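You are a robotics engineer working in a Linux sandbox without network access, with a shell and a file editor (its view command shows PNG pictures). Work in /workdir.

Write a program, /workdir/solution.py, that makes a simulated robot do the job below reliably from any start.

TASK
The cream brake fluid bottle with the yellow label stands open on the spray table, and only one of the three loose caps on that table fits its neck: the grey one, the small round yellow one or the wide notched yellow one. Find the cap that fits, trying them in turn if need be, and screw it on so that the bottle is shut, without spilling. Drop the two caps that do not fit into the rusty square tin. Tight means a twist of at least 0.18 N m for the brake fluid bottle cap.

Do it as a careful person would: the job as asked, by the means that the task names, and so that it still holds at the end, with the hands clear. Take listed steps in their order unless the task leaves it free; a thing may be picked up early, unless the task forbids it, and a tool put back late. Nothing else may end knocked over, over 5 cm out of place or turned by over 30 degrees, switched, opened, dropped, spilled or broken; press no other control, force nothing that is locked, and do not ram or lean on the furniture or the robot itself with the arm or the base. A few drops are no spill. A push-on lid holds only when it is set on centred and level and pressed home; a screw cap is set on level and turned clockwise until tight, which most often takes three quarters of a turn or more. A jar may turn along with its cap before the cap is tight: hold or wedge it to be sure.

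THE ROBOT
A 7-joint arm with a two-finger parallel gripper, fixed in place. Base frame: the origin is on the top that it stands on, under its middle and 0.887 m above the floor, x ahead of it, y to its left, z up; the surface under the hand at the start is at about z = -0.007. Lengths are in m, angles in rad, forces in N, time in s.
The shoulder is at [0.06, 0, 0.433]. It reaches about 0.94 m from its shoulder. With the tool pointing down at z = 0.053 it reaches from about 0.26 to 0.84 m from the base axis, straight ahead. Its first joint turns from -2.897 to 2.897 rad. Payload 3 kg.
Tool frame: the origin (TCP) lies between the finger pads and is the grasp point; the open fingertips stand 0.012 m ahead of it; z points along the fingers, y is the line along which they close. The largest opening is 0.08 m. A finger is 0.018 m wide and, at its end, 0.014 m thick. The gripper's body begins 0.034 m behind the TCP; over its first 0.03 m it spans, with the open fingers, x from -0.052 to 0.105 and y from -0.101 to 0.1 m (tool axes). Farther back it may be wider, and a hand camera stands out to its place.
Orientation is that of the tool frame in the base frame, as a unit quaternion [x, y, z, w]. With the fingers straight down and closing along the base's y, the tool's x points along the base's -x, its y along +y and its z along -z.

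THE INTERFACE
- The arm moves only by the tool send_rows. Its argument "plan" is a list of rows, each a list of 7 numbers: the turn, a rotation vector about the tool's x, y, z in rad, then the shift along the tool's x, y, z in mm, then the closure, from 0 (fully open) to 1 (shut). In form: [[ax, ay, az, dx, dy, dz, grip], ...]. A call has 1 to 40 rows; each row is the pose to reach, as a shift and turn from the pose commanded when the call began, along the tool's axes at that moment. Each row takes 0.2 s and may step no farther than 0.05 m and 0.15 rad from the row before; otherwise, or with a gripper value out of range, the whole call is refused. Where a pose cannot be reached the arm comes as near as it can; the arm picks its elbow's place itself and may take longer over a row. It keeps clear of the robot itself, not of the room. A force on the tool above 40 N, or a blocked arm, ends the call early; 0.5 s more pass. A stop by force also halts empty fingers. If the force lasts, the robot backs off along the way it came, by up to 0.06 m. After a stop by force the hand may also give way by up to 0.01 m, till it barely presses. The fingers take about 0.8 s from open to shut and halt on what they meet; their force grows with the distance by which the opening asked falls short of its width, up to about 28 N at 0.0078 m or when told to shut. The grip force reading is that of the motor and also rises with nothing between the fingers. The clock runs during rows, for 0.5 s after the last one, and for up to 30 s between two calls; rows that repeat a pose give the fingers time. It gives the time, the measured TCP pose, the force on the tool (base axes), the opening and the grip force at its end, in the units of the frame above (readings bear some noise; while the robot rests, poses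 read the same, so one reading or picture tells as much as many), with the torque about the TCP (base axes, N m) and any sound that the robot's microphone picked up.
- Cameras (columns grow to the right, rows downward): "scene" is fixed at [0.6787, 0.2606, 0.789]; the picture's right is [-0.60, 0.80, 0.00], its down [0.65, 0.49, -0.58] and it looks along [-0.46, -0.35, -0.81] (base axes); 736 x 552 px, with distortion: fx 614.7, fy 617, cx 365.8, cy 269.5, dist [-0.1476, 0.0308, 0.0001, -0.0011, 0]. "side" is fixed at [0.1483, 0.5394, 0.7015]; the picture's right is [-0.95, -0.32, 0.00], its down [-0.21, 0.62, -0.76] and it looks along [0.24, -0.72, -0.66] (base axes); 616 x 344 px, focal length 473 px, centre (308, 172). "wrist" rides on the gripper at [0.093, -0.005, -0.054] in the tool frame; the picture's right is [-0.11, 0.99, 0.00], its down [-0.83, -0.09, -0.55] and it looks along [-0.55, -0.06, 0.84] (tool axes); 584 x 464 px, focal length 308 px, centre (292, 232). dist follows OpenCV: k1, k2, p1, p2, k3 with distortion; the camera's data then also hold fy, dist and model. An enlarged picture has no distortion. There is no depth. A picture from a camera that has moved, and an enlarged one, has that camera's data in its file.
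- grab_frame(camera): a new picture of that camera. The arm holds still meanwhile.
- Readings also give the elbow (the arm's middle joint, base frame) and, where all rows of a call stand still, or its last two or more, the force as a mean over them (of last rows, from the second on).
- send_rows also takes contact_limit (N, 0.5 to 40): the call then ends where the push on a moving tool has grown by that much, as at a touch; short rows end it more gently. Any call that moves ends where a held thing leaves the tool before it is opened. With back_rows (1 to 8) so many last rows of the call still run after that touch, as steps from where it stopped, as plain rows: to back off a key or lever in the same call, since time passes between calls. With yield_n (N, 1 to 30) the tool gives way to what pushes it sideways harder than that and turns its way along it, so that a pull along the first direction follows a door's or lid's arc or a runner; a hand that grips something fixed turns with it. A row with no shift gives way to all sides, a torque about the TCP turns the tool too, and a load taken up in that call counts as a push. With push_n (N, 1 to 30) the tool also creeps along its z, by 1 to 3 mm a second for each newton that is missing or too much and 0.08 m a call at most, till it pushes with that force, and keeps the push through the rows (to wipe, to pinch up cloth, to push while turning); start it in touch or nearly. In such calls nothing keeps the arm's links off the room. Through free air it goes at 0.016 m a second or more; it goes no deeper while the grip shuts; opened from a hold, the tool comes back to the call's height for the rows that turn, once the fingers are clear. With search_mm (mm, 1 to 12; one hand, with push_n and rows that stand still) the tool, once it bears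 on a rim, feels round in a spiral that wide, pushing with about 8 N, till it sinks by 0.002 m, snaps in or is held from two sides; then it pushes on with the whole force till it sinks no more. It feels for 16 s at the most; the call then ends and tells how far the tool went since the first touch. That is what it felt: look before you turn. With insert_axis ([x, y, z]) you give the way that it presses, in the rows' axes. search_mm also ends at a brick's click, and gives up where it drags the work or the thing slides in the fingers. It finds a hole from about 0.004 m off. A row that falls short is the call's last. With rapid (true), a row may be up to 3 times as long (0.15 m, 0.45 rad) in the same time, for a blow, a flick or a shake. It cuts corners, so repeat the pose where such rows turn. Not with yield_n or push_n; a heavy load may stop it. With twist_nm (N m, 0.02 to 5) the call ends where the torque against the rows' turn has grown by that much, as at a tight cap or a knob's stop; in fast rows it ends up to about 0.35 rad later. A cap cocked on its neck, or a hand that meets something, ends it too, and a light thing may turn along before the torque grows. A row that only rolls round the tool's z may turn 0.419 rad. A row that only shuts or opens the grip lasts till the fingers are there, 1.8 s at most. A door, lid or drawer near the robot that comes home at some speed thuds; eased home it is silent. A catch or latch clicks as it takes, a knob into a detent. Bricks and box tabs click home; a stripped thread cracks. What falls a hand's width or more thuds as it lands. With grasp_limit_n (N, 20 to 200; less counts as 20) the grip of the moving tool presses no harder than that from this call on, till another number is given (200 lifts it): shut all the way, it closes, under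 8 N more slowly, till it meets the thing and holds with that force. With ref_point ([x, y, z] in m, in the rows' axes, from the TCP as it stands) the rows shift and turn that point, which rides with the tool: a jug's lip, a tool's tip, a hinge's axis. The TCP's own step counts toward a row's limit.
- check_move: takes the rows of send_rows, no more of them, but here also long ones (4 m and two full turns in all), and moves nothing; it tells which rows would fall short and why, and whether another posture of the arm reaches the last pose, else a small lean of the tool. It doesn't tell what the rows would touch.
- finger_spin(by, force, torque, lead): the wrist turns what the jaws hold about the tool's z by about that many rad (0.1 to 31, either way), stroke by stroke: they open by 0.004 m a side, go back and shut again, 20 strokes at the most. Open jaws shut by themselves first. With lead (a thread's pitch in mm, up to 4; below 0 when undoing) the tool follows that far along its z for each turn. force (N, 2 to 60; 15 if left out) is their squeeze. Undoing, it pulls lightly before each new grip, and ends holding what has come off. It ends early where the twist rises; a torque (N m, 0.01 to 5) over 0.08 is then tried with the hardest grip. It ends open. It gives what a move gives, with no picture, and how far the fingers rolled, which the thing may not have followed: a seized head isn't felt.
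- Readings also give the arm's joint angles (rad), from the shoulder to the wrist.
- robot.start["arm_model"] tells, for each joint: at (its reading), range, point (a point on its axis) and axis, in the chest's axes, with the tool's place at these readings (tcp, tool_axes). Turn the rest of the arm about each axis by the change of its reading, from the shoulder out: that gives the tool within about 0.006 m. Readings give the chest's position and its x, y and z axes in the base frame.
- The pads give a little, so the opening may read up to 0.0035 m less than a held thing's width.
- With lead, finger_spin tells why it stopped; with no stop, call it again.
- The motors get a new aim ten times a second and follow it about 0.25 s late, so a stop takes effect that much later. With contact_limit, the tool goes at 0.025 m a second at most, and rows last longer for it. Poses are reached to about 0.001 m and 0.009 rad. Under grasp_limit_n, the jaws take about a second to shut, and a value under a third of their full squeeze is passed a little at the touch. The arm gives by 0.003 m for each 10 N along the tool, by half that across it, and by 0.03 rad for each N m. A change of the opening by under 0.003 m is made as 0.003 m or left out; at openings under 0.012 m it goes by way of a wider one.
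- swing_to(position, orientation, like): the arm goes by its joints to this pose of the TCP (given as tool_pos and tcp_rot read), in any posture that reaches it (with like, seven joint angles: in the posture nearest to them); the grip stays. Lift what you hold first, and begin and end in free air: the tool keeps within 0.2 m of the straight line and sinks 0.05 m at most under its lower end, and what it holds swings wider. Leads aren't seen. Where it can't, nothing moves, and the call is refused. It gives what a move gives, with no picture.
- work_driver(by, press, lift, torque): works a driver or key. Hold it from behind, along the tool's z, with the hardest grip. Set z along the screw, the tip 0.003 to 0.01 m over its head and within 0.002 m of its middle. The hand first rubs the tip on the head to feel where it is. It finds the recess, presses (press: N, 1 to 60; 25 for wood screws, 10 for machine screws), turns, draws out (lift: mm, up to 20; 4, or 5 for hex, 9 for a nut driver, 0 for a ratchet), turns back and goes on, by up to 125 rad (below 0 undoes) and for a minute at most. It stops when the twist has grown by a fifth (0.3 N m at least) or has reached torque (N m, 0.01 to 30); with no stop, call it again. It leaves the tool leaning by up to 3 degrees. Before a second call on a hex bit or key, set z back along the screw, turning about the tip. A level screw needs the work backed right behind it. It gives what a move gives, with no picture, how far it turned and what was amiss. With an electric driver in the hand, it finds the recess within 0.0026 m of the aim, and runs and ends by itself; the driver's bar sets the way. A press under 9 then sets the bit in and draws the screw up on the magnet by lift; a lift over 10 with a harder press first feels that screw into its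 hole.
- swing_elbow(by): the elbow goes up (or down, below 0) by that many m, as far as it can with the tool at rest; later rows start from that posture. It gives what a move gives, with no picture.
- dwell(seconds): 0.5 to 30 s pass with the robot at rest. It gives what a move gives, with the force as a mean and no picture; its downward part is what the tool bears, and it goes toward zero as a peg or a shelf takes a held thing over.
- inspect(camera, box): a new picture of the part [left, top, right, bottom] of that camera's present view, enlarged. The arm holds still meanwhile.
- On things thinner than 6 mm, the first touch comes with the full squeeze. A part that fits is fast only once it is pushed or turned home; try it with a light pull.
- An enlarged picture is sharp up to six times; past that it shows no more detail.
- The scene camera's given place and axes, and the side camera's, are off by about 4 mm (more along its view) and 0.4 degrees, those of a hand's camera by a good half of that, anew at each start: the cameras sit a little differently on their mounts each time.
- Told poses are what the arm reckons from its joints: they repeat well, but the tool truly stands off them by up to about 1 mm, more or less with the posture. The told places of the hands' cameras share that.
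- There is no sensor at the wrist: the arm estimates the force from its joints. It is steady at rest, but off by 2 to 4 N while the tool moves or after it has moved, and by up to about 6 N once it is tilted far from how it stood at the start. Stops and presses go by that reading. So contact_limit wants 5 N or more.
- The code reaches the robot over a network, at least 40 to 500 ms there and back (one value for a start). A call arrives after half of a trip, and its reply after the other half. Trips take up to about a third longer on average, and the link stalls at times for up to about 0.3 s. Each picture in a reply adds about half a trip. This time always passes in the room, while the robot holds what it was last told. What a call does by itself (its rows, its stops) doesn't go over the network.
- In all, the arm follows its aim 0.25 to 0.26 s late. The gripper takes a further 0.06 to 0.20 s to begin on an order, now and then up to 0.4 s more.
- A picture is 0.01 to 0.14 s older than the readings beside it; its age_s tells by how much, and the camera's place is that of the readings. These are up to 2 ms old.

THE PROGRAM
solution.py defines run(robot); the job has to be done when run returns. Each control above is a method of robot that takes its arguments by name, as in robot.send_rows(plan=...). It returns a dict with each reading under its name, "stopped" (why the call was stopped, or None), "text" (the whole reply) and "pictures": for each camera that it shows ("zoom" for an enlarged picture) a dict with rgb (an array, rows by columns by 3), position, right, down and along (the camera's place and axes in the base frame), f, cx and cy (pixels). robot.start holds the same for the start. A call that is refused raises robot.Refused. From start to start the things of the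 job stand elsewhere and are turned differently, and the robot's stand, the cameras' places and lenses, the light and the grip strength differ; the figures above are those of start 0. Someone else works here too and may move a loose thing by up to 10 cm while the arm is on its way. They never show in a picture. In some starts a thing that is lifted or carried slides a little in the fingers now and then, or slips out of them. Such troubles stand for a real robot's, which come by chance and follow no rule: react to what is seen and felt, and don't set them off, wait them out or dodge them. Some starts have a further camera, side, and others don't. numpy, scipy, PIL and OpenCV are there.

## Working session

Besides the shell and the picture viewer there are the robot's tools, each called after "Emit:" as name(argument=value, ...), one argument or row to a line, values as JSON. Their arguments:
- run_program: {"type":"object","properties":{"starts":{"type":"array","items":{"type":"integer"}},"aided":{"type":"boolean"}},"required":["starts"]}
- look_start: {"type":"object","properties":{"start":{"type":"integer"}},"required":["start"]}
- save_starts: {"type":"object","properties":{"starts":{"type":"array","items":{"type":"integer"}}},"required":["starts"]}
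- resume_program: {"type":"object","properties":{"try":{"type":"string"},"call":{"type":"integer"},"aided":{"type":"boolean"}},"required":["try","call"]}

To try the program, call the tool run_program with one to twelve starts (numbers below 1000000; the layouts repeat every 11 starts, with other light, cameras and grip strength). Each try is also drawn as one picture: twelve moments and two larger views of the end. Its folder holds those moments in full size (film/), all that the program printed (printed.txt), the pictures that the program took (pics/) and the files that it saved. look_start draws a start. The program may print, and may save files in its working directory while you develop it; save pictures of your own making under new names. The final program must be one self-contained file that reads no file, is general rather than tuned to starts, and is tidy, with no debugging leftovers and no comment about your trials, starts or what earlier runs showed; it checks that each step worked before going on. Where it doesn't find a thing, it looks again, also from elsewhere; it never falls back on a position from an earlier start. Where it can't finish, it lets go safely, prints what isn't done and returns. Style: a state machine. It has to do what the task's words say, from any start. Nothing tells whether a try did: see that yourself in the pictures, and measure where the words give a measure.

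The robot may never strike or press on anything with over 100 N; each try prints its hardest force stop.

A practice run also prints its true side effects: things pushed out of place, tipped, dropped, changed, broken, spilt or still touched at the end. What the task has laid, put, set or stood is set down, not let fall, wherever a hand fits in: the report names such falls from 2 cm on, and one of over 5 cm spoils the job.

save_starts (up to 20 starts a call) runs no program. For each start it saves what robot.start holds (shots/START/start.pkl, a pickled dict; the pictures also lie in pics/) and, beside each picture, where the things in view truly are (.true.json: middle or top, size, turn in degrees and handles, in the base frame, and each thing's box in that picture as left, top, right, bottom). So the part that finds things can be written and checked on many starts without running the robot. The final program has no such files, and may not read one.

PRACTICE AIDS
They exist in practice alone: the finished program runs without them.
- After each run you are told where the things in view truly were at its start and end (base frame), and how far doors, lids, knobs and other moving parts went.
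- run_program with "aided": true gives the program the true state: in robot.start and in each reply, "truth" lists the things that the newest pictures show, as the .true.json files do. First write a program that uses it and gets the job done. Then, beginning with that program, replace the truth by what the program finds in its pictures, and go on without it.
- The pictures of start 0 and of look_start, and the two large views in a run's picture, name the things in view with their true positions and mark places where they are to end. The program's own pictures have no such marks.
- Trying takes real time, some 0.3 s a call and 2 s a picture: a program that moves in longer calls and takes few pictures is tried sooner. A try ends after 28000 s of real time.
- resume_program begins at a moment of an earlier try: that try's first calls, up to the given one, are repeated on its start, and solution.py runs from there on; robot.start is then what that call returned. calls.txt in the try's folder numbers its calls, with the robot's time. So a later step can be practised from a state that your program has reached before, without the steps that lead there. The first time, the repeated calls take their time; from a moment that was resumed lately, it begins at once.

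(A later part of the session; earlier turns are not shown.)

```bash
cd /workdir && ls && ls src dev runs | head -120 && wc -l src/*.py && cat build
```

```text
build
dev
pics
runs
shots
solution.py
src
start0
dev:
aided1.py
common.py
data.py
ex1.py
ex2.py
ex3.py
ex4.py
ex5.py
ex6.py
ex7.py
ex8.py
exlib.py
harness.py
lay.json
ll
mont.py
ms.py
o.png
o1.py
o2.png
o2.py
o3.py
o4.py
o5.py
ov.py
ov_scene0.png
ov_scene1.png
ov_side0.png
ov_side1.png
ov_wrist0.png
ov_wrist1.png
p1.py
p10.py
p2.py
p3.py
p4.py
p5.py
p6.py
p7.py
p8.py
p9.py
spy.py
src.py
t1.py
t2.py
t3.py
t4.py
t5.py
t6.py
t7.py
t8.py
x1.py
x2.py

runs:
002_start8
003_start8
004_start7
005_start7
006_start7
007_start7
008_start7
009_start7
010_start3
013_start7
014_start7
015_start7
016_start7
017_start0
017_start7
018_start0
019_start0
020_start0
021_start11
021_start12
021_start13
021_start14
021_start15
021_start16
021_start17
021_start18
021_start19
021_start20
021_start21
022_start0
023_start0
024_start19
025_start19
026_start19
027_start0
028_start19
029_start15
030_start12
030_start13

src:
00_head.py
10_kin.py
11_shape.py
15_things.py
20_view.py
21_room.py
22_find.py
30_world.py
40_arm.py
60_job.py
   45 src/00_head.py
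   83 src/10_kin.py
   67 src/11_shape.py
   48 src/15_things.py
  102 src/20_view.py
   52 src/21_room.py
  125 src/22_find.py
  200 src/30_world.py
  104 src/40_arm.py
  466 src/60_job.py
 1292 total
#!/bin/bash
cd /workdir
if [ "$1" = final ]; then cat src/*.py | grep -vE '^\s*(log\(|\w+\.info ?=)' > solution.py
else cat src/*.py dev/spy.py dev/harness.py $@ > solution.py; fi
python3 -c "import ast;ast.parse(open('/workdir/solution.py').read())" && wc -l solution.py
```

```bash
cd /workdir && cat src/60_job.py
```

```text
# ---------------------------------------------------------------- the job

TIGHT = 0.18                    # N m
RUN_PUSH, HOLD_PUSH = 16, 33    # N: pressed onto the table, the bottle does not turn along with its cap
STROKES = np.radians([180, 150, 120, 90, 60, 40])
GRIP_HEIGHT = 0.0145            # of the TCP over the foot of a cap in an upright grasp
SEATED = 0.0035                 # a cap that reaches this far down the neck is not resting on its rim
NUDGES = 0.0012 * np.array([(0, 0), (0, 0), (1, 0), (-1, 0), (0, 1), (0, -1), (2, 0), (-2, 0)])
TRIES = 8


class Job:
    """The state machine: each state is a method that returns the next one, or raises a Setback."""

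    def __init__(self, robot):
        self.arm, self.world = Arm(robot), World()
        self.todo = list(CAPS)      # the first is the one being dealt with
        self.undone = {}            # cap: why it was given up
        self.setbacks = dict.fromkeys(CAPS, 0)
        self.surveys = 0
        self.known = {kind: Thing(kind, np.zeros(3), *size) for kind, size in ROUGH_SIZE.items()}
        self.level_felt = False
        self.fitting = None
        self.capped = False         # the fitting cap is on the bottle, tight or not
        self.hang = None            # the held cap's foot in the tool frame
        self.grasp = None
        self.way_out = []           # poses that lead back up to free air
        self.stroke = self.turned = 0.0

    def run(self):
        state = self.survey
        while state:
            try:
                state = state()
            except (Setback, self.arm.robot.Refused) as setback:
                state = self.note(setback)
        for kind, why in self.undone.items():
            goal = "screwed tight onto the bottle" if kind == self.fitting else "in the tin"
            print(f"Not done: the {kind} is not {goal} ({why}).")

    def note(self, setback):
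        """Count a setback against the cap in hand or next in turn, and give that cap up after too many."""
        if not self.todo:
            return None
        kind = self.todo[0]
        self.setbacks[kind] += 1
        if self.setbacks[kind] >= TRIES:
            self.undone.setdefault(kind, str(setback))
        if self.setbacks[kind] < TRIES + 3:
            return self.recover
        self.undone = {**dict.fromkeys(self.todo, str(setback)), **self.undone}
        self.todo = []
        return self.let_go

    # ------------------------------------------------------------ states

    def survey(self):
        """Overlook the table from several places and map it."""
        world = self.world
        views = self.sweep()
        world.things, unexplained = {}, views
        for kind in ROUGH_SIZE:
            if kind == self.fitting and self.capped:
                continue
            like = replace(self.known[kind], foot=SHOULDER * (1, 1, 0) + world.level * UP)
            sure, thing = find(unexplained, like, 0.7, **self.doubts)
            if kind == BOTTLE and self.fitting:
                sure_capped, capped = self.find_capped(unexplained, like, 0.7)
                self.capped = sure_capped > sure
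                sure, thing = (sure_capped, capped) if self.capped else (sure, thing)
            log("found", kind, "%.2f" % sure, thing)
            if sure > 0.4:
                world.things[kind] = thing
                unexplained = [view.without([thing]) for view in unexplained]
        if not self.level_felt:
            world.level = np.median([thing.foot[2] for thing in world.things.values()] or [0.0])
        world.bare, world.clutter = map_table(views, world.level, world.things.values())
        self.todo += [kind for kind in CAPS if kind in world.things and kind not in [*self.todo, *self.undone]]
        return self.choose if self.todo else None

    def choose(self):
        """Take up the next thing to do; with nothing left, a last survey shows whether a cap still lies about."""
        if self.hang is None:
            self.todo = [kind for kind in self.todo if kind not in self.undone]
        if not self.todo:
            return self.survey
        kind = self.todo[0]
        if kind in self.undone:
            return self.put_down
        on_bottle = kind == self.fitting and self.capped
        for needed in (BOTTLE, TIN, kind)[:2 if on_bottle or self.hang is not None else 3]:
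            if needed not in self.world.things:
                raise Setback(f"the {needed} is not to be seen")
        if not self.fitting:
            return self.gauge
        if self.hang is None:
            return self.take_hold if on_bottle else self.pick
        if kind != self.fitting:
            return self.drop
        return self.seat if self.grasp.square else self.put_down

    def gauge(self):
        """Measure the bottle's mouth from all round. That tells the cap that fits, and how the hand's camera sits."""
        arm, things = self.arm, self.world.things
        axes = self.go_over(BOTTLE, 0.02, STROKES)
        bottle = self.confirm(things[BOTTLE])
        views = []
        for height, part in ((0.09, 0), (0.05, 0), (0.02, 0), (0.02, 0.5), (0.02, 1), (0.05, 1), (0.09, 1)):
            arm.reach(bottle.top + height * UP, turn(-UP * part * self.stroke) @ axes)
            views.append(arm.look_closer(bottle.top))
        sure, bottle, mount = measure(views, bottle, 0.008)
        log("gauge", "%.2f" % sure, bottle, 1000 * mount, measure.info)
        if sure < 0.55 * len(views):
            raise Setback("the bottle's mouth could not be measured")
        arm.mount = mount
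        things[BOTTLE] = self.known[BOTTLE] = bottle
        walls = {kind: things[kind].radius - bottle.radius for kind in self.todo if kind in things}
        fits = [kind for kind in sorted(walls, key=walls.get) if 0.002 < walls[kind] < 0.009]
        if not fits:
            arm.mount = None
            raise Setback("no cap in sight is as wide as the bottle's neck")
        self.fitting = fits[0]
        self.todo.sort(key=lambda kind: kind != self.fitting)
        return self.choose

    def pick(self):
        """Take the next cap off the table."""
        arm, world, kind = self.arm, self.world, self.todo[0]
        cap = world.things[kind]
        square = grasps(world, arm.q, cap, square=True) if kind == self.fitting else []
        grasp = self.grasp = next(itertools.chain(square, grasps(world, arm.q, cap)), None)
        if grasp is None:
            raise Setback(f"the hand cannot get at the {kind}")
        log("grasp", grasp.lean, grasp.offset, grasp.entry)
        self.travel(grasp.entry)
        self.watch()
        arm.jaws(grasp.opening)
        high, hover, _ = grasp.poses(cap)
        self.way_out = [high]
        arm.reach(*hover)
        self.watch()
        cap = self.confirm(cap)
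        _, hover, (low, axes) = grasp.poses(cap)
        if hand_room(world, cap, low, axes, grasp.opening)[0] < -0.001:
            raise Setback(f"the {kind} lies in a tighter spot than it seemed")
        self.way_out = [hover, high]
        if kind == self.fitting and grasp.square:
            cap = self.close_in(cap)
        if not self.level_felt:
            cap = self.feel_table(cap)
        arm.reach(cap.foot + grasp.offset, axes, pace=0.005, contact_limit=10)
        self.close_on(cap)
        self.back_out()
        self.check_hold()
        return self.choose

    def put_down(self):
        """Set the held cap down on a roomy part of the table."""
        arm, world, kind = self.arm, self.world, self.todo[0]
        spots = world.bare[::3]
        room = np.minimum(world.gaps(spots + 0.085 * UP) - 0.06, world.clutter_gap(spots))
        off_reach = np.abs(np.linalg.norm((spots - SHOULDER)[:, :2], axis=1) - 0.38)
        cost = 0.1 * np.linalg.norm(spots - arm.place, axis=1) + 8 * off_reach ** 2 - np.minimum(room, 0.06)
        low = spots[cost.argmin()] + self.grasp.offset[2] * UP
        high = low + TRAVEL_HEIGHT * UP
        entry, axes, _ = station(world, arm.q, high, low, self.grasp.opening, "table", axes=self.grasp.axes)
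        self.travel(entry)
        self.watch()
        self.way_out = [(high, axes)]
        arm.reach(low + 0.02 * UP, axes)
        arm.go(low - 0.004 * UP, axes, pace=0.002, contact_limit=6)
        self.release(self.grasp.opening)
        self.back_out()
        return self.survey

    def seat(self):
        """Set the fitting cap onto the neck, level and centred; where it lands on the rim, try just beside."""
        arm, things = self.arm, self.world.things
        axes = self.go_over(BOTTLE, 0.005, STROKES)
        bottle = self.confirm(things[BOTTLE])
        for nudge in NUDGES @ axes.T[:2]:
            arm.reach(bottle.top + 0.05 * UP, axes)
            sure, bottle, _ = measure([arm.look_closer(bottle.top)], bottle, 0.005, **self.doubts)
            if sure < 0.2:
                raise Setback("the bottle's mouth is not where it was")
            things[BOTTLE] = bottle
            if not self.sits_well():
                break
            aim = bottle.top - axes @ self.hang + nudge
            arm.reach(aim + 0.011 * UP, axes, pace=0.005)
            arm.reach(aim + 0.006 * UP, axes, pace=0.002)
            arm.go(aim - 0.014 * UP, axes, pace=0.001, contact_limit=6)
            self.sits_well()
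            log("peck", "%.2f" % sure, bottle, 1000 * nudge, "at", 1000 * (arm.place + axes @ self.hang - bottle.top) @ axes)
            if (arm.place + axes @ self.hang)[2] < bottle.top[2] - SEATED:
                self.capped, self.turned = True, 0.0
                return self.screw
        self.grasp.square = False
        raise Setback("the cap does not go onto the neck")

    def take_hold(self):
        """Grip the cap where it sits or lies on the bottle."""
        axes = self.go_over(BOTTLE, 0.005, STROKES)
        cap = self.close_in(self.cap_on(self.world.things[BOTTLE]))
        self.arm.reach(cap.foot + GRIP_HEIGHT * UP, axes, pace=0.005, contact_limit=6)
        self.close_on(cap)
        self.capped, self.turned = cap.foot[2] < self.world.things[BOTTLE].top[2] - SEATED, 0.0
        if self.capped:
            return self.tighten
        self.back_out()
        return self.choose

    def screw(self):
        """Run the cap down its thread for as far as any cap runs free."""
        self.press(RUN_PUSH)
        for _ in range(16):
            self.twist_cap(RUN_PUSH, np.radians(15))
        return self.tighten

    def tighten(self):
        """Turn on in small steps, pinning the bottle, till the twist is well over the tight one.

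        A single reading is noisy and offset, so means are compared with those of the same steps made with open jaws.
        """
        arm = self.arm
        idle = self.regrip(idle_steps=24)
        self.press(HOLD_PUSH)
        twists = []
        while not any(len(twists) >= n and np.mean(twists[-n:]) > TIGHT + 0.14 / np.sqrt(n) for n in (20, 40, 80)):
            if len(twists) > 300:
                raise Setback("the cap does not get tight")
            self.twist_cap(HOLD_PUSH + 3 * (len(twists) > 60), 0.03)
            twists.append(arm.twist - np.mean(idle))
        log("twists", np.round([np.mean(twists[i:i + 5]) for i in range(0, len(twists), 5)], 2), "idle %.3f %.3f" % (np.mean(idle), np.std(idle)))
        self.press(0)
        self.release(OPEN)
        arm.reach(arm.place + 0.04 * UP, arm.upright, pace=0.005)
        bottle = self.world.things[BOTTLE]
        sure, cap, _ = measure([arm.look()], self.cap_on(bottle), 0.012, doubt_z=0.002, doubt_size=0.001)
        log("shut", "%.2f" % sure, cap)
        if sure < 0.2:
            raise Setback("the cap is not on the bottle")
        bottle.foot = np.r_[cap.foot[:2], bottle.foot[2]]
        self.todo.pop(0)
        self.back_out()
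        return self.choose

    def drop(self):
        """Let the held cap go inside the tin's mouth."""
        arm = self.arm
        axes = self.go_over(TIN, -0.012)
        tin = self.confirm(self.world.things[TIN])
        self.way_out = [(tin.top + 0.09 * UP, axes)]
        arm.reach(tin.top + 0.05 * UP, axes)
        arm.reach(tin.top - 0.012 * UP, axes, contact_limit=8)
        self.check_hold()
        self.release(arm.opening + 0.012)
        self.todo.pop(0)
        self.back_out()
        return self.choose

    def recover(self):
        """After a setback: free the hand, keeping a cap that it still carries, and look at the table again."""
        arm = self.arm
        arm.stay(4)
        if self.hang is not None and self.capped and self.todo[0] == self.fitting:
            self.press(0)
            self.release(OPEN)
        elif arm.grip == 1 and (self.hang is None or arm.opening < 0.015):
            self.release(self.grasp.opening)
        self.back_out()
        return self.survey

    def let_go(self):
        """As a last resort: lower what the hand holds till it bears on something, open, and rise."""
        arm, place = self.arm, self.arm.place
        if self.hang is not None:
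            arm.go(place * (1, 1, 0) + self.world.level * UP, contact_limit=6)
        self.release(arm.opening + 0.016)
        arm.go(np.maximum(place, (-1, -1, self.world.level + TRAVEL_HEIGHT)), contact_limit=10)
        return None

    # ------------------------------------------------------------ looking

    @property
    def doubts(self):
        """Once the hand's camera is set right, heights and sizes that were measured with it stay as they are."""
        return {"doubt_z": 0.0001, "doubt_size": 0.0005} if self.level_felt else {}

    def sweep(self):
        """Pictures from lookouts to both sides for as far as the table goes; each sweep uses other lookouts."""
        arm, world, step = self.arm, self.world, np.radians(36)
        home = np.arctan2(*(arm.first_place - SHOULDER)[1::-1]) + step * (0, 0.4, -0.4)[self.surveys % 3]
        views = arm.look_from_afar() if self.surveys else list(arm.first_views.values())
        for bearings in (home + step * np.arange(5), home - step * np.arange(1, 5)):
            for bearing in bearings[np.abs(bearings) < 1.95]:
                if not self.surveys or not world.borders:
                    world.borders = find_borders(views, world.level)
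                below = SHOULDER * (1, 1, 0) + 0.36 * heading(bearing) + world.level * UP
                if any(below @ normal > distance for normal, distance in world.borders):
                    continue
                tones = np.array([view.at(grid(below, 0.1, 0.02))[..., RED] for view in views])
                if np.sum(tones < 0.05) > 2 * np.sum(tones > 0.05) + 40:
                    continue
                q = lookout(world, arm.q, bearing, low=self.hang is not None or self.surveys % 4 == 2)
                log("lookout", np.degrees(bearing).round(), q)
                if q is not None:
                    self.travel(q)
                    views.append(arm.look())
        self.surveys += 1
        return views + arm.look_from_afar()

    def cap_on(self, bottle):
        return replace(self.known[self.fitting], foot=bottle.top - 0.008 * UP)

    def find_capped(self, views, bottle, reach):
        """Find the bottle by the cap that covers its mouth."""
        sure, cap = find(views, self.cap_on(bottle), reach, doubt_z=0.003, doubt_size=0.01)
        return sure, replace(bottle, foot=np.r_[cap.foot[:2], bottle.foot[2]])

    def watch(self):
        """Make sure that no camera shows the bottle or the tin somewhere new."""
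        things = self.world.things
        views = [self.arm.look()] + self.arm.look_from_afar()
        for kind in (TIN, BOTTLE):
            if kind == BOTTLE and self.capped:
                sure, thing = self.find_capped(views, things[kind], 0.13)
            else:
                sure, thing = find(views, things[kind], 0.13, **self.doubts)
            log("watch", kind, "%.2f" % sure, "%.1f" % (1000 * np.linalg.norm((thing.foot - things[kind].foot)[:2])))
            if sure > 0.1 and np.linalg.norm((thing.foot - things[kind].foot)[:2]) > 0.02:
                raise Setback(f"the {kind} has been moved")

    def confirm(self, thing):
        """Measure a thing anew from just above it."""
        sure, thing, _ = measure([self.arm.look()], thing, 0.012, **self.doubts)
        log("confirm", "%.2f" % sure, thing)
        if sure < 0.15:
            raise Setback(f"the {thing.kind} is not where it was")
        self.world.things[thing.kind] = thing
        return thing

    def close_in(self, cap):
        """Come down over the fitting cap in stages; the pictures on the way place it to a fraction of a millimetre."""
        arm, views = self.arm, []
        for height in (0.09, 0.055, 0.03):
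            arm.reach(cap.foot + height * UP, arm.upright)
            views.append(arm.look_closer(cap.foot + cap.height / 2 * UP))
            sure, cap, _ = measure(views, cap, 0.006)
            log("close_in", "%.2f" % sure, cap, measure.info)
            if sure < 0.25 * len(views):
                raise Setback(f"the {cap.kind} is not where it was")
        self.known[cap.kind] = cap
        return cap

    def sits_well(self):
        """Note how far the fitting cap has slid in the upright hand; False if it is no longer held well."""
        arm = self.arm
        cap = replace(self.known[self.fitting], foot=arm.place + arm.axes @ self.hang)
        view = arm.look_closer(cap.foot + cap.height / 2 * UP)
        sure, cap, _ = measure([view], cap, 0.008, doubt_size=0.005, doubt_xy=0.0001)
        self.check_hold()
        log("inhand", "%.2f" % sure, 1000 * self.hang, 1000 * (cap.foot - arm.place) @ arm.axes)
        self.hang[2] = (cap.foot - arm.place) @ arm.axes[:, 2]
        return sure > 0.04 and self.hang[2] < GRIP_HEIGHT + 0.0055

    # ------------------------------------------------------------ moving

    def travel(self, goal):
        arm, world = self.arm, self.world
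        if self.hang is None and arm.grip:
            arm.jaws(OPEN)
        shun = world.things.get(TIN) if self.hang is not None and self.todo[0] == self.fitting else None
        route = joint_route(world, arm.q, goal, arm.opening, shun)
        if route is None:
            raise Setback("the arm has no free way")
        for q in route:
            arm.swing(q)

    def go_over(self, kind, down_to, strokes=(0.0,)):
        """Bring the upright hand over a vessel, such that it can come down to this height over its top and turn."""
        top = self.world.things[kind].top
        entry, axes, self.stroke = station(self.world, self.arm.q, top + 0.09 * UP, top + down_to * UP, OPEN, kind, strokes)
        self.travel(entry)
        self.watch()
        self.way_out = [(top + 0.09 * UP, None)]
        return axes

    def back_out(self):
        while self.way_out:
            self.arm.reach(*self.way_out[0])
            self.way_out.pop(0)

    def feel_table(self, cap):
        """Touch the table with the fingers beside a cap, and set the heights that the camera gave right by that."""
        arm, world, grasp = self.arm, self.world, self.grasp
        arm.reach(cap.foot + grasp.offset + 0.008 * UP, grasp.axes, pace=0.005, contact_limit=8)
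        free = arm.go(cap.foot + grasp.offset - 0.014 * UP, grasp.axes, pace=0.001, contact_limit=6)
        error = arm.place[2] - fingertip_drop(grasp.lean) - cap.foot[2]
        log("touch", free, "error %.1f" % (1000 * error), "level %.1f" % (1000 * (cap.foot[2] + error)), arm.force)
        if free or abs(error) > 0.009:
            raise Setback("the table is not where it was seen")
        arm.go(arm.place + 0.005 * UP, pace=0.005)
        arm.mount[2] -= error
        world.level, self.level_felt = cap.foot[2] + error, True
        for kind, thing in world.things.items():
            height = thing.top[2] - cap.foot[2] if kind == BOTTLE else thing.height
            world.things[kind] = self.known[kind] = replace(thing, foot=np.r_[thing.foot[:2], world.level], height=height)
        self.known[cap.kind] = replace(cap, foot=cap.foot + error * UP)
        return self.known[cap.kind]

    def close_on(self, cap):
        arm = self.arm
        arm.jaws(0)
        hang = (cap.foot - arm.place) @ arm.axes
        log("closed", arm.opening, 1000 * hang)
        if not 1.3 * cap.radius < arm.opening < 2.4 * cap.radius:
            raise Setback(f"the fingers missed the {cap.kind}")
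        self.hang = hang * (1, 0, 1)
        self.world.things.pop(cap.kind, None)

    def check_hold(self):
        if not self.arm.stay() or self.arm.opening < 0.015:
            raise Setback("the cap slipped out of the fingers")

    def release(self, opening):
        self.hang = None
        self.arm.jaws(opening)
        self.arm.stay(2)

    def press(self, force):
        for _ in range(4):
            self.arm.bear(force)

    def twist_cap(self, push, angle):
        """One clockwise step under a downward push, with a new grip first where the hand's stroke is used up."""
        if self.turned + angle > self.stroke:
            self.regrip()
            self.press(push)
        self.arm.bear(push, angle)
        self.turned += angle
        if self.arm.opening < 0.015 or np.linalg.norm((self.arm.place - self.world.things[BOTTLE].top)[:2]) > 0.012:
            raise Setback("the hand lost its hold on the bottle's cap")

    def regrip(self, idle_steps=0):
        """Let go of the cap, turn the hand back and grip again. Gives the twists read in so many idle steps."""
        arm = self.arm
        self.press(0)
        place = np.r_[arm.place[:2], self.world.things[BOTTLE].top[2] + 0.006]
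        arm.jaws(arm.opening + 0.02)
        arm.roll(-self.turned)
        idle, self.turned = [], 0.0
        if idle_steps:
            for _ in range(idle_steps + 1):
                arm.roll(0.03)
                idle.append(arm.twist)
            arm.roll(-0.03 * len(idle))
        arm.reach(place, arm.upright, pace=0.002)
        arm.jaws(0)
        return idle[1:]


def run(robot):
    Job(robot).run()
```

```bash
cd /workdir && cat src/00_head.py src/10_kin.py src/11_shape.py src/15_things.py src/20_view.py src/21_room.py
```

```text
"""Cap the brake fluid bottle and drop the two other caps into the tin."""
import copy
import itertools
from dataclasses import dataclass, replace

import cv2
import numpy as np
from scipy import ndimage
from scipy.spatial import cKDTree
from scipy.spatial.transform import Rotation

UP = np.array([0.0, 0.0, 1.0])
CUBE = np.array(list(itertools.product((-1.0, 1.0), repeat=3)))


def unit(v):
    return v / np.maximum(np.linalg.norm(v, axis=-1, keepdims=True), 1e-12)


def dot(a, b):
    return np.sum(a * b, axis=-1)


def heading(angle):
    """Level unit vector(s) at this angle from the base's x."""
    return np.stack([np.cos(angle), np.sin(angle), np.zeros_like(angle, float)], axis=-1)


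def ring(count):
    return heading(np.arange(count) * 2 * np.pi / count)


def turn(rotvec):
    return Rotation.from_rotvec(rotvec).as_matrix()


def rotvec(matrix):
    return Rotation.from_matrix(matrix).as_rotvec()


def hand_down(camera_side, lean=0.0, lean_to=0.0):
    """Tool axes with the fingers down and the camera on the given side, then leant over."""
    upright = turn(UP * camera_side) @ np.diag([1.0, -1.0, -1.0])
    return turn(heading(lean_to + np.pi / 2) * lean) @ upright


# ---------------------------------------------------------------- the arm's kinematics and shape

SHOULDER = np.array([0.06, 0.0, 0.433])
UPPER_ARM, ELBOW_OFFSET, FOREARM, WRIST_OFFSET, HAND_LENGTH = 0.316, 0.0825, 0.384, 0.088, 0.207
JOINT_LOW = np.array([-2.862, -1.728, -2.862, 0.105, -2.862, -0.576, -3.648])
JOINT_HIGH = np.array([2.862, 1.728, 2.862, 3.025, 2.862, 3.124, 2.077])
PLATE_CENTRE, PLATE_HALF = np.array([-0.021, 0.046, 0.085]), np.array([0.171, 0.174, 0.015])
POST = np.array([-0.163, 0.173, 0.1])


def link_frames(q):
    """Origins (n, 7, 3) and axes (n, 7, 3, 3) of the links; z is the joint's axis, the last is the tool."""
    q = np.atleast_2d(q)
    steps = [  # from one link to the next: offset, axes at a joint angle of zero
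        (SHOULDER, np.eye(3)),
        ((0, 0, 0), [[1, 0, 0], [0, 0, 1], [0, -1, 0]]),
        ((0, -UPPER_ARM, 0), [[1, 0, 0], [0, 0, -1], [0, 1, 0]]),
        ((ELBOW_OFFSET, 0, 0), [[1, 0, 0], [0, 0, 1], [0, -1, 0]]),
        ((-ELBOW_OFFSET, -FOREARM, 0), [[1, 0, 0], [0, 0, -1], [0, 1, 0]]),
        ((0, 0, 0), [[1, 0, 0], [0, 0, 1], [0, -1, 0]]),
        ((-WRIST_OFFSET, -HAND_LENGTH, 0), [[1, 0, 0], [0, 0, -1], [0, 1, 0]]),
    ]
    origin, axes = np.zeros((len(q), 3)), np.broadcast_to(np.eye(3), (len(q), 3, 3))
    origins, frames = [], []
    for (offset, zero), angle in zip(steps, q.T):
        origin = origin + axes @ np.asarray(offset, float)
        x, y, z = np.moveaxis(axes @ np.asarray(zero, float), -1, 0)
        cos, sin = np.cos(angle)[:, None], np.sin(angle)[:, None]
        axes = np.stack([x * cos + y * sin, y * cos - x * sin, z], axis=-1)
        origins.append(origin)
        frames.append(axes)
    return np.stack(origins, axis=1), np.stack(frames, axis=1)


def postures(place, axes, count=120):
    """All joint vectors (n, 7), sampled along the last joint's range, that put the tool at this pose."""
    def angle(a, b, axis):
        return np.arctan2(dot(np.cross(a, b), axis), dot(a, b))

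    q7 = np.tile(np.linspace(JOINT_LOW[6], JOINT_HIGH[6], count), 4)
    side = np.repeat([1.0, -1.0, 1.0, -1.0], count)
    flip = np.repeat([1.0, 1.0, -1.0, -1.0], count)
    x6 = np.outer(np.cos(q7), axes[:, 0]) - np.outer(np.sin(q7), axes[:, 1])
    z6 = np.cross(axes[:, 2], x6)
    reach = place - HAND_LENGTH * axes[:, 2] + WRIST_OFFSET * x6 - SHOULDER
    span = np.linalg.norm(reach, axis=1)
    upper, lower = np.hypot(UPPER_ARM, ELBOW_OFFSET), np.hypot(FOREARM, ELBOW_OFFSET)
    with np.errstate(invalid="ignore", divide="ignore"):
        bend = np.arccos((span ** 2 + lower ** 2 - upper ** 2) / (2 * span * lower))
        bend += np.arctan2(ELBOW_OFFSET, FOREARM)
        ahead, across = reach @ axes[:, 2], -dot(reach, x6)
        q6 = np.arctan2(across, ahead) + side * np.arccos(span * np.cos(bend) / np.hypot(ahead, across))
    z5 = np.outer(np.cos(q6), axes[:, 2]) - np.sin(q6)[:, None] * x6
    z4 = unit(np.cross(reach, z5))
    x4 = np.cross(z4, z5)
    elbow = reach - FOREARM * z5 + ELBOW_OFFSET * x4
    z3 = (UPPER_ARM * elbow - ELBOW_OFFSET * np.cross(z4, elbow)) / upper ** 2
    q1 = np.arctan2(flip * z3[:, 1], flip * z3[:, 0])
    q2 = flip * np.arccos(np.clip(z3[:, 2], -1, 1))
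    q = np.stack([q1, q2, angle(heading(q1 + np.pi / 2), z4, z3), angle(z3, z5, z4), angle(z4, z6, z5),
                  (q6 + np.pi) % (2 * np.pi) - np.pi, q7], axis=1)
    return q[np.all((q >= JOINT_LOW) & (q <= JOINT_HIGH), axis=1)]


def follow(q, place, axes, steps):
    """Postures (steps, n, 7) of least joint travel as the tool goes straight from postures q to a pose."""
    q = np.atleast_2d(q)
    path = []
    for left in range(steps, 0, -1):
        origins, frames = link_frames(q)
        aim = origins[:, 6] + (place - origins[:, 6]) / left
        aim_axes = turn(rotvec(axes @ frames[:, 6].swapaxes(1, 2)) / left) @ frames[:, 6]
        for _ in range(2):
            spin = frames[..., 2]
            jacobian = np.concatenate([np.cross(spin, origins[:, 6:] - origins), spin], axis=2)
            error = np.hstack([aim - origins[:, 6], rotvec(aim_axes @ frames[:, 6].swapaxes(1, 2))])
            gram = jacobian.swapaxes(1, 2) @ jacobian + 1e-5 * np.eye(6)
            q = q + (jacobian @ np.linalg.solve(gram, error[..., None]))[..., 0]
            origins, frames = link_frames(q)
        path.append(q)


def balls(link, radius, xs, ys, zs):
    return [(link, x, y, z, radius) for x, y, z in itertools.product(xs, ys, zs)]


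def rod(link, radius, start, end, count):
    return [(link, *centre, radius) for centre in np.linspace(start, end, count)]


def arm_shape(opening):
    """The arm and hand as balls (link, x, y, z, radius)."""
    camera = np.array([0.0925, 0.0, -0.065])
    housing = camera + 0.0075 * CUBE @ turn([0, 0.6, 0])
    pads = np.array([-1.0, 1.0]) * (opening / 2 + 0.007)
    knuckles = np.array([-1.0, 1.0]) * (opening / 2 + 0.018)
    return np.array(
        rod(0, 0.058, (0, 0, -0.19), (0, -0.02, -0.08), 4) + rod(0, 0.056, (0, -0.04, -0.04), (0, -0.075, 0), 3)
        + rod(1, 0.056, (0, 0, 0.075), (0, -0.04, 0.04), 3) + rod(1, 0.057, (0, -0.08, 0.02), (0, -0.19, 0), 4)
        + rod(2, 0.057, (0, 0, -0.1), (0.0825, 0.055, 0), 5)
        + rod(3, 0.057, (0, 0, -0.055), (-0.0825, -0.1, 0), 5)
        + rod(4, 0.055, (0, 0, -0.25), (0, 0.01, -0.21), 2) + rod(4, 0.04, (0, 0.05, -0.17), (0, 0.075, -0.13), 2)
        + balls(4, 0.026, (-0.014, 0.014), (0.09,), (-0.11, -0.08, -0.05)) + balls(4, 0.05, (0,), (0.04, 0.08), (0,))
        + rod(5, 0.048, (0, 0, 0), (-0.088, 0.01, 0), 4) + balls(5, 0.047, (-0.088,), (-0.025, 0.04), (0,))
        + balls(6, 0.047, (0,), (0,), (-0.16, -0.135))
        + balls(6, 0.018, (-0.027, 0.027), (-0.015, 0.015), (-0.12,))
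        + balls(6, 0.02, (-0.018, 0.018), (-0.05, -0.072), (-0.125,))
        + balls(6, 0.012, (0,), (0.06, 0.08, 0.095), (-0.108,))
        + balls(6, 0.025, (0,), np.linspace(-0.078, 0.078, 7), (-0.083,))
        + balls(6, 0.012, (-0.008, 0.008), np.linspace(-0.092, 0.092, 13), (-0.045,))
        + balls(6, 0.012, (-0.01, 0.01), (-0.092, 0.092), (-0.063,))
        + balls(6, 0.02, (-0.036,), (0,), (-0.063,))
        + balls(6, 0.002, (-0.051,), (-0.015, 0, 0.015), (-0.045, -0.079))
        + rod(6, 0.008, (0.035, 0, -0.09), camera, 6) + [(6, *corner, 0.006) for corner in housing]
        + balls(6, 0.011, (0,), knuckles, (-0.026,)) + balls(6, 0.01, (0,), (pads + knuckles) / 2, (-0.012,))
        + balls(6, 0.003, (-0.007, 0.007), np.r_[pads - 0.004, pads + 0.004], (-0.003, 0.009)))


def box_gap(points, centre, half, yaw=0.0):
    """Signed distance from points to an upright box."""
    over = np.abs((points - centre) @ turn(UP * yaw)) - half
    return np.linalg.norm(np.maximum(over, 0), axis=-1) + np.minimum(over.max(axis=-1), 0)


def column_gap(points, centre, radius, top):
    """Signed distance from points to an upright cylinder that reaches up to top."""
    out = np.hypot(points[..., 0] - centre[0], points[..., 1] - centre[1]) - radius
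    above = points[..., 2] - top
    return np.hypot(np.maximum(out, 0), np.maximum(above, 0)) + np.minimum(np.maximum(out, above), 0)


def stand_gap(points):
    """Distance to the robot's own plate, pedestal, base and camera post."""
    flare = np.interp(points[..., 2], (0.15, 0.25), (0.092, 0.075))
    return np.minimum.reduce([
        box_gap(points, PLATE_CENTRE, PLATE_HALF),
        column_gap(points, SHOULDER, flare, 0.25),
        box_gap(points, (0.0, 0.0, 0.12), (0.09, 0.09, 0.04)),
        column_gap(points, (0.0, 0.0), 0.11, 0.07),
        column_gap(points, POST, 0.03, 1.3)])


def ball_centres(q, shape):
    """Where the balls of a shape are (n, balls, 3) at postures q."""
    origins, frames = link_frames(q)
    link = shape[:, 0].astype(int)
    return origins[:, link] + np.einsum("nbij,bj->nbi", frames[:, link], shape[:, 1:4])



# ---------------------------------------------------------------- the things of the job

BOTTLE, TIN = "bottle", "tin"
SMALL, NOTCHED, GREY = CAPS = ("small yellow cap", "notched yellow cap", "grey cap")
ROUGH_SIZE = {TIN: (0.060, 0.125), BOTTLE: (0.0113, 0.145),      # half width and height, a first guess for the fits
              SMALL: (0.017, 0.014), NOTCHED: (0.024, 0.020), GREY: (0.026, 0.014)}
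BELLY, TIN_WALL = 2.85, 0.003                                    # a vessel's half width is that of its mouth


@dataclass
class Thing:
    kind: str
    foot: np.ndarray
    radius: float
    height: float
    yaw: float = 0.0

    @property
    def top(self):
        return self.foot + self.height * UP

    @property
    def measures(self):
        return np.r_[self.foot, self.radius, self.height, self.yaw]

    def gap(self, points):
        if self.kind == TIN:
            return box_gap(points, self.foot, (self.radius + TIN_WALL, self.radius + TIN_WALL, self.height), self.yaw)
        if self.kind == BOTTLE:
            return np.minimum(column_gap(points, self.foot, BELLY * self.radius, self.foot[2] + 0.78 * self.height),
                              column_gap(points, self.foot, 2 * self.radius, self.top[2] + 0.003))
        return column_gap(points, self.foot, self.radius, self.top[2])

    def hull(self, spare):
        rim = np.sqrt(2) * heading(self.yaw + np.pi * np.arange(0.25, 2, 0.5)) if self.kind == TIN else ring(16)
        tiers = ((0, BELLY), (0.68, BELLY), (1.02, 1.5)) if self.kind == BOTTLE else ((0, 1), (1, 1))
        return np.vstack([self.foot + up * self.height * UP + (wide * self.radius + spare) * rim for up, wide in tiers])

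    def outline(self, eye, count):
        """Points on the thing's outline (a vessel's mouth) as seen from eye, and their level outward normals."""
        normals = spokes = ring(count)
        if self.kind == TIN:
            normals = heading(self.yaw + np.arange(count) * 4 // count * np.pi / 2)
            spokes = normals + np.tile(np.linspace(-0.75, 0.75, count // 4), 4)[:, None] * np.cross(UP, normals)
        far_side = ((eye - self.foot) @ normals.T < self.radius) | (self.kind not in CAPS)
        return self.foot[..., None, :] + self.radius * spokes + far_side[..., None] * self.height * UP, normals

# ---------------------------------------------------------------- pictures

LIGHT, RED, YELLOW = 0, 1, 2


class View:
    """A picture as log brightness, redness and yellowness; the last two hardly change in shadow.

    The robot, which is white and grey, gives the colour balance and is then blanked out.
    """

    def __init__(self, camera, picture, q, opening, white=None, mount=None):
        """mount is the shift and turn, in the tool's axes, by which the hand's camera is known to sit off."""
        self.camera, self.on_hand = camera, camera == "wrist"
        self.holder = link_frames(q)[1][0, 6] if self.on_hand else np.eye(3)
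        shift, spin = np.zeros((2, 3)) if mount is None else mount.reshape(2, 3) @ self.holder.T
        self.doubts = np.repeat((0.004, 0.007), 3) * (0.02 if mount is not None else 0.6 if self.on_hand else 1.0)
        self.place = np.array(picture["position"], float) + shift
        self.axes = np.array([picture["right"], picture["down"], picture["along"]], float) @ turn(spin).T
        self.focal = np.array([picture["f"], picture.get("fy") or picture["f"]], float)
        self.middle = np.array([picture["cx"], picture["cy"]], float) - 0.5
        self.lens = picture.get("dist")
        self.rgb = cv2.GaussianBlur(np.asarray(picture["rgb"], np.float32), (0, 0), 0.9)
        haze = 0.65 * np.minimum(np.percentile(self.rgb[::3, ::3], 0.1, axis=(0, 1)), 60)
        red, green, blue = np.moveaxis(np.log(np.maximum(self.rgb - haze.astype(np.float32), 5)), -1, 0)
        self.tones = np.dstack([green, red - green, green - blue])
        robot = self.cover(robot_hulls(q, opening, self.on_hand, 0.003 if mount is None else 0.0))
        self.white = np.median(self.tones[robot], axis=0) * (0, 1, 1) if white is None else white
        self.tones -= self.white.astype(np.float32)
        self.tones[robot] = np.nan

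    def project(self, points):
        """Pixels of points; those behind the camera or far out of its field land outside the picture."""
        x, y, depth = np.moveaxis((points - self.place) @ self.axes.T, -1, 0)
        x, y = x / np.maximum(depth, 1e-3), y / np.maximum(depth, 1e-3)
        if self.lens is not None:
            k1, k2, p1, p2, k3 = self.lens
            r2 = np.minimum(x * x + y * y, 1.2)
            gain, xy = 1 + r2 * (k1 + r2 * (k2 + r2 * k3)), np.clip(x * y, -1, 1)
            x, y = (x * gain + 2 * p1 * xy + p2 * (r2 + 2 * np.minimum(x * x, 1)),
                    y * gain + 2 * p2 * xy + p1 * (r2 + 2 * np.minimum(y * y, 1)))
        return np.stack([x, y], axis=-1) * self.focal + self.middle

    def cover(self, hulls):
        """Mask of the pixels that these convex bodies cover."""
        mask = np.zeros(self.rgb.shape[:2], np.uint8)
        for hull in hulls:
            hull = hull[(hull - self.place) @ self.axes[2] > 0.01]
            if len(hull) > 2:
                cv2.fillConvexPoly(mask, cv2.convexHull(np.round(self.project(hull)).astype(np.int32)), 1)
        return mask > 0

    def read(self, pixels, image=None):
        """Values at these pixels; NaN where the picture ends or shows the robot."""
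        image = self.tones if image is None else image
        flat = pixels.reshape(-1, 2).clip(-9, 9999).astype(np.float32)
        rows = np.resize(flat, (len(flat) // 256 + 1, 256, 2))
        values = cv2.remap(image, rows, None, cv2.INTER_LINEAR, borderValue=(np.nan,) * 3)
        return values.reshape(-1, 3)[:len(flat)].reshape(*pixels.shape[:-1], 3)

    def at(self, points):
        return self.read(self.project(points))

    def without(self, things):
        """A copy in which these things are blanked out."""
        other = copy.copy(self)
        hidden = self.cover([thing.hull(0.003 if thing.kind in CAPS else 0.007) for thing in things])
        other.tones = np.where(hidden[..., None], np.float32("nan"), self.tones)
        return other


def robot_hulls(q, opening, from_hand, spare):
    """Point clouds whose convex hulls cover the robot in a picture."""
    shape = arm_shape(opening)
    if from_hand:
        shape = shape[shape[:, 0] < 6]
    globe = np.vstack([unit(CUBE), ring(8), np.roll(ring(8), 1, axis=1), np.roll(ring(8), 2, axis=1)])
    hulls = [centre + 1.1 * radius * globe for centre, radius in zip(ball_centres(q, shape)[0], shape[:, 4])]
    origins, frames = link_frames(q)
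    for side in (-1, 1):
        pad = (0, side * (opening / 2 + 0.007), 0.003) + CUBE * np.add((0.0095, 0.007, 0.0105), spare)
        root = (0, side * (opening / 2 + 0.02), -0.03) + CUBE * np.add((0.012, 0.009, 0.006), spare)
        hulls.append(origins[0, 6] + np.vstack([pad, root]) @ frames[0, 6].T)
    foot = np.vstack([SHOULDER * (1, 1, 0) + 0.1 * UP + 0.08 * ring(12), (-0.01, 0, 0.13) + CUBE * (0.09, 0.09, 0.03),
                      SHOULDER - 0.18 * UP + 0.06 * ring(12)])
    post = [POST + height * UP + CUBE * (0.028, 0.028, 0.05) for height in np.arange(0.05, 1.1, 0.1)]
    return hulls + post + [foot, PLATE_CENTRE + CUBE * (PLATE_HALF + 0.003)]


def grid(middle, reach, step):
    """Level square of points (rows along y, columns along x) about a middle."""
    ticks = np.arange(-round(reach / step), round(reach / step) + 1) * step
    x, y = np.meshgrid(ticks, ticks)
    return np.dstack([x, y, np.zeros_like(x)]) + middle


def seen_mean(values, axis, least=1e-9):
    """Mean of the values that are not NaN, as if there were at least so many of them."""
    seen = np.isfinite(values)
    return np.where(seen, values, 0).sum(axis) / np.maximum(seen.sum(axis), least)



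def ramp(value, zero, one):
    return np.clip((value - zero) / (one - zero), 0, 1)


def table_share(views, points, least=1.0):
    """From 0 to 1: how far the pictures show the table's own warm tone at these points."""
    tones = np.array([view.at(points) for view in views])
    red, yellow = tones[..., RED], tones[..., YELLOW]
    return seen_mean(ramp(red, 0.03, 0.07) * ramp(red, 0.45, 0.35) * ramp(yellow, 0.36, 0.28), 0, least)


def find_borders(views, level):
    """Straight lines where the warm table top gives way to grey, as (outward normal, distance).

    The first is the foot of the wall, which is pale; the table's ends are sought square to it.
    """
    step, near = 0.01, 0.2
    blurred = [cv2.blur(view.tones, (3, 3)) for view in views]
    out, along = np.meshgrid(np.arange(near, 1.0, step), np.arange(-1.0, 1.0, step), indexing="ij")

    def longest(angle, wall):
        points = out[..., None] * heading(angle) + along[..., None] * heading(angle + np.pi / 2) + level * UP
        tones = np.array([view.read(view.project(points), image) for view, image in zip(views, blurred)])
        inner, outer = tones[:, :-3], tones[:, 3:]
        edge = (ramp((inner - outer) @ contrast(GREY), 0.04, 0.12) * ramp(outer[..., RED], 0.11, 0.06)
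                * ramp(inner[..., YELLOW], 0.45, 0.25) * ramp(outer[..., YELLOW], 0.22, 0.14))
        if wall:
            edge *= ramp(np.roll(outer[..., LIGHT], -4, axis=1) - inner[..., LIGHT], -0.45, -0.05)
        distances = out[:-3, 0] + 1.5 * step
        lengths = ndimage.uniform_filter1d(seen_mean(edge, 0).sum(axis=1) * step, 3) * ramp(distances, 1.0, 0.6)
        best = np.argmax(lengths * (distances > (0.4 if wall else 0.24)))
        return lengths[best], angle, distances[best]

    _, angle, _ = max(longest(a, True) for a in np.radians(np.arange(0, 360, 2.0)))
    length, angle, distance = max(longest(angle + a, True) for a in np.radians(np.arange(-1.5, 2, 0.5)))
    find_borders.info=length
    if length < 0.2:
        return []
    ends = [longest(angle + quarter, False) for quarter in (np.pi / 2, -np.pi / 2)]
    return [(heading(angle), distance)] + [(heading(a), d) for length, a, d in ends if length > 0.17]


def map_table(views, level, things):
    """The points of the table that are bare, and those that bear something other than the things of the job."""
    points = grid(SHOULDER * (1, 1, 0) + level * UP, 0.7, 0.005)
    views = [view.without(things) for view in views if view.on_hand]
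    seen = np.any([np.isfinite(view.at(points + 0.025 * UP)[..., LIGHT]) for view in views], axis=0)
    odd = ndimage.median_filter(seen & (table_share(views, points + 0.025 * UP) < 0.4), 3)
    odd = ndimage.binary_opening(odd, np.ones((4, 4)))
    return points[seen & ~odd], points[odd]
```

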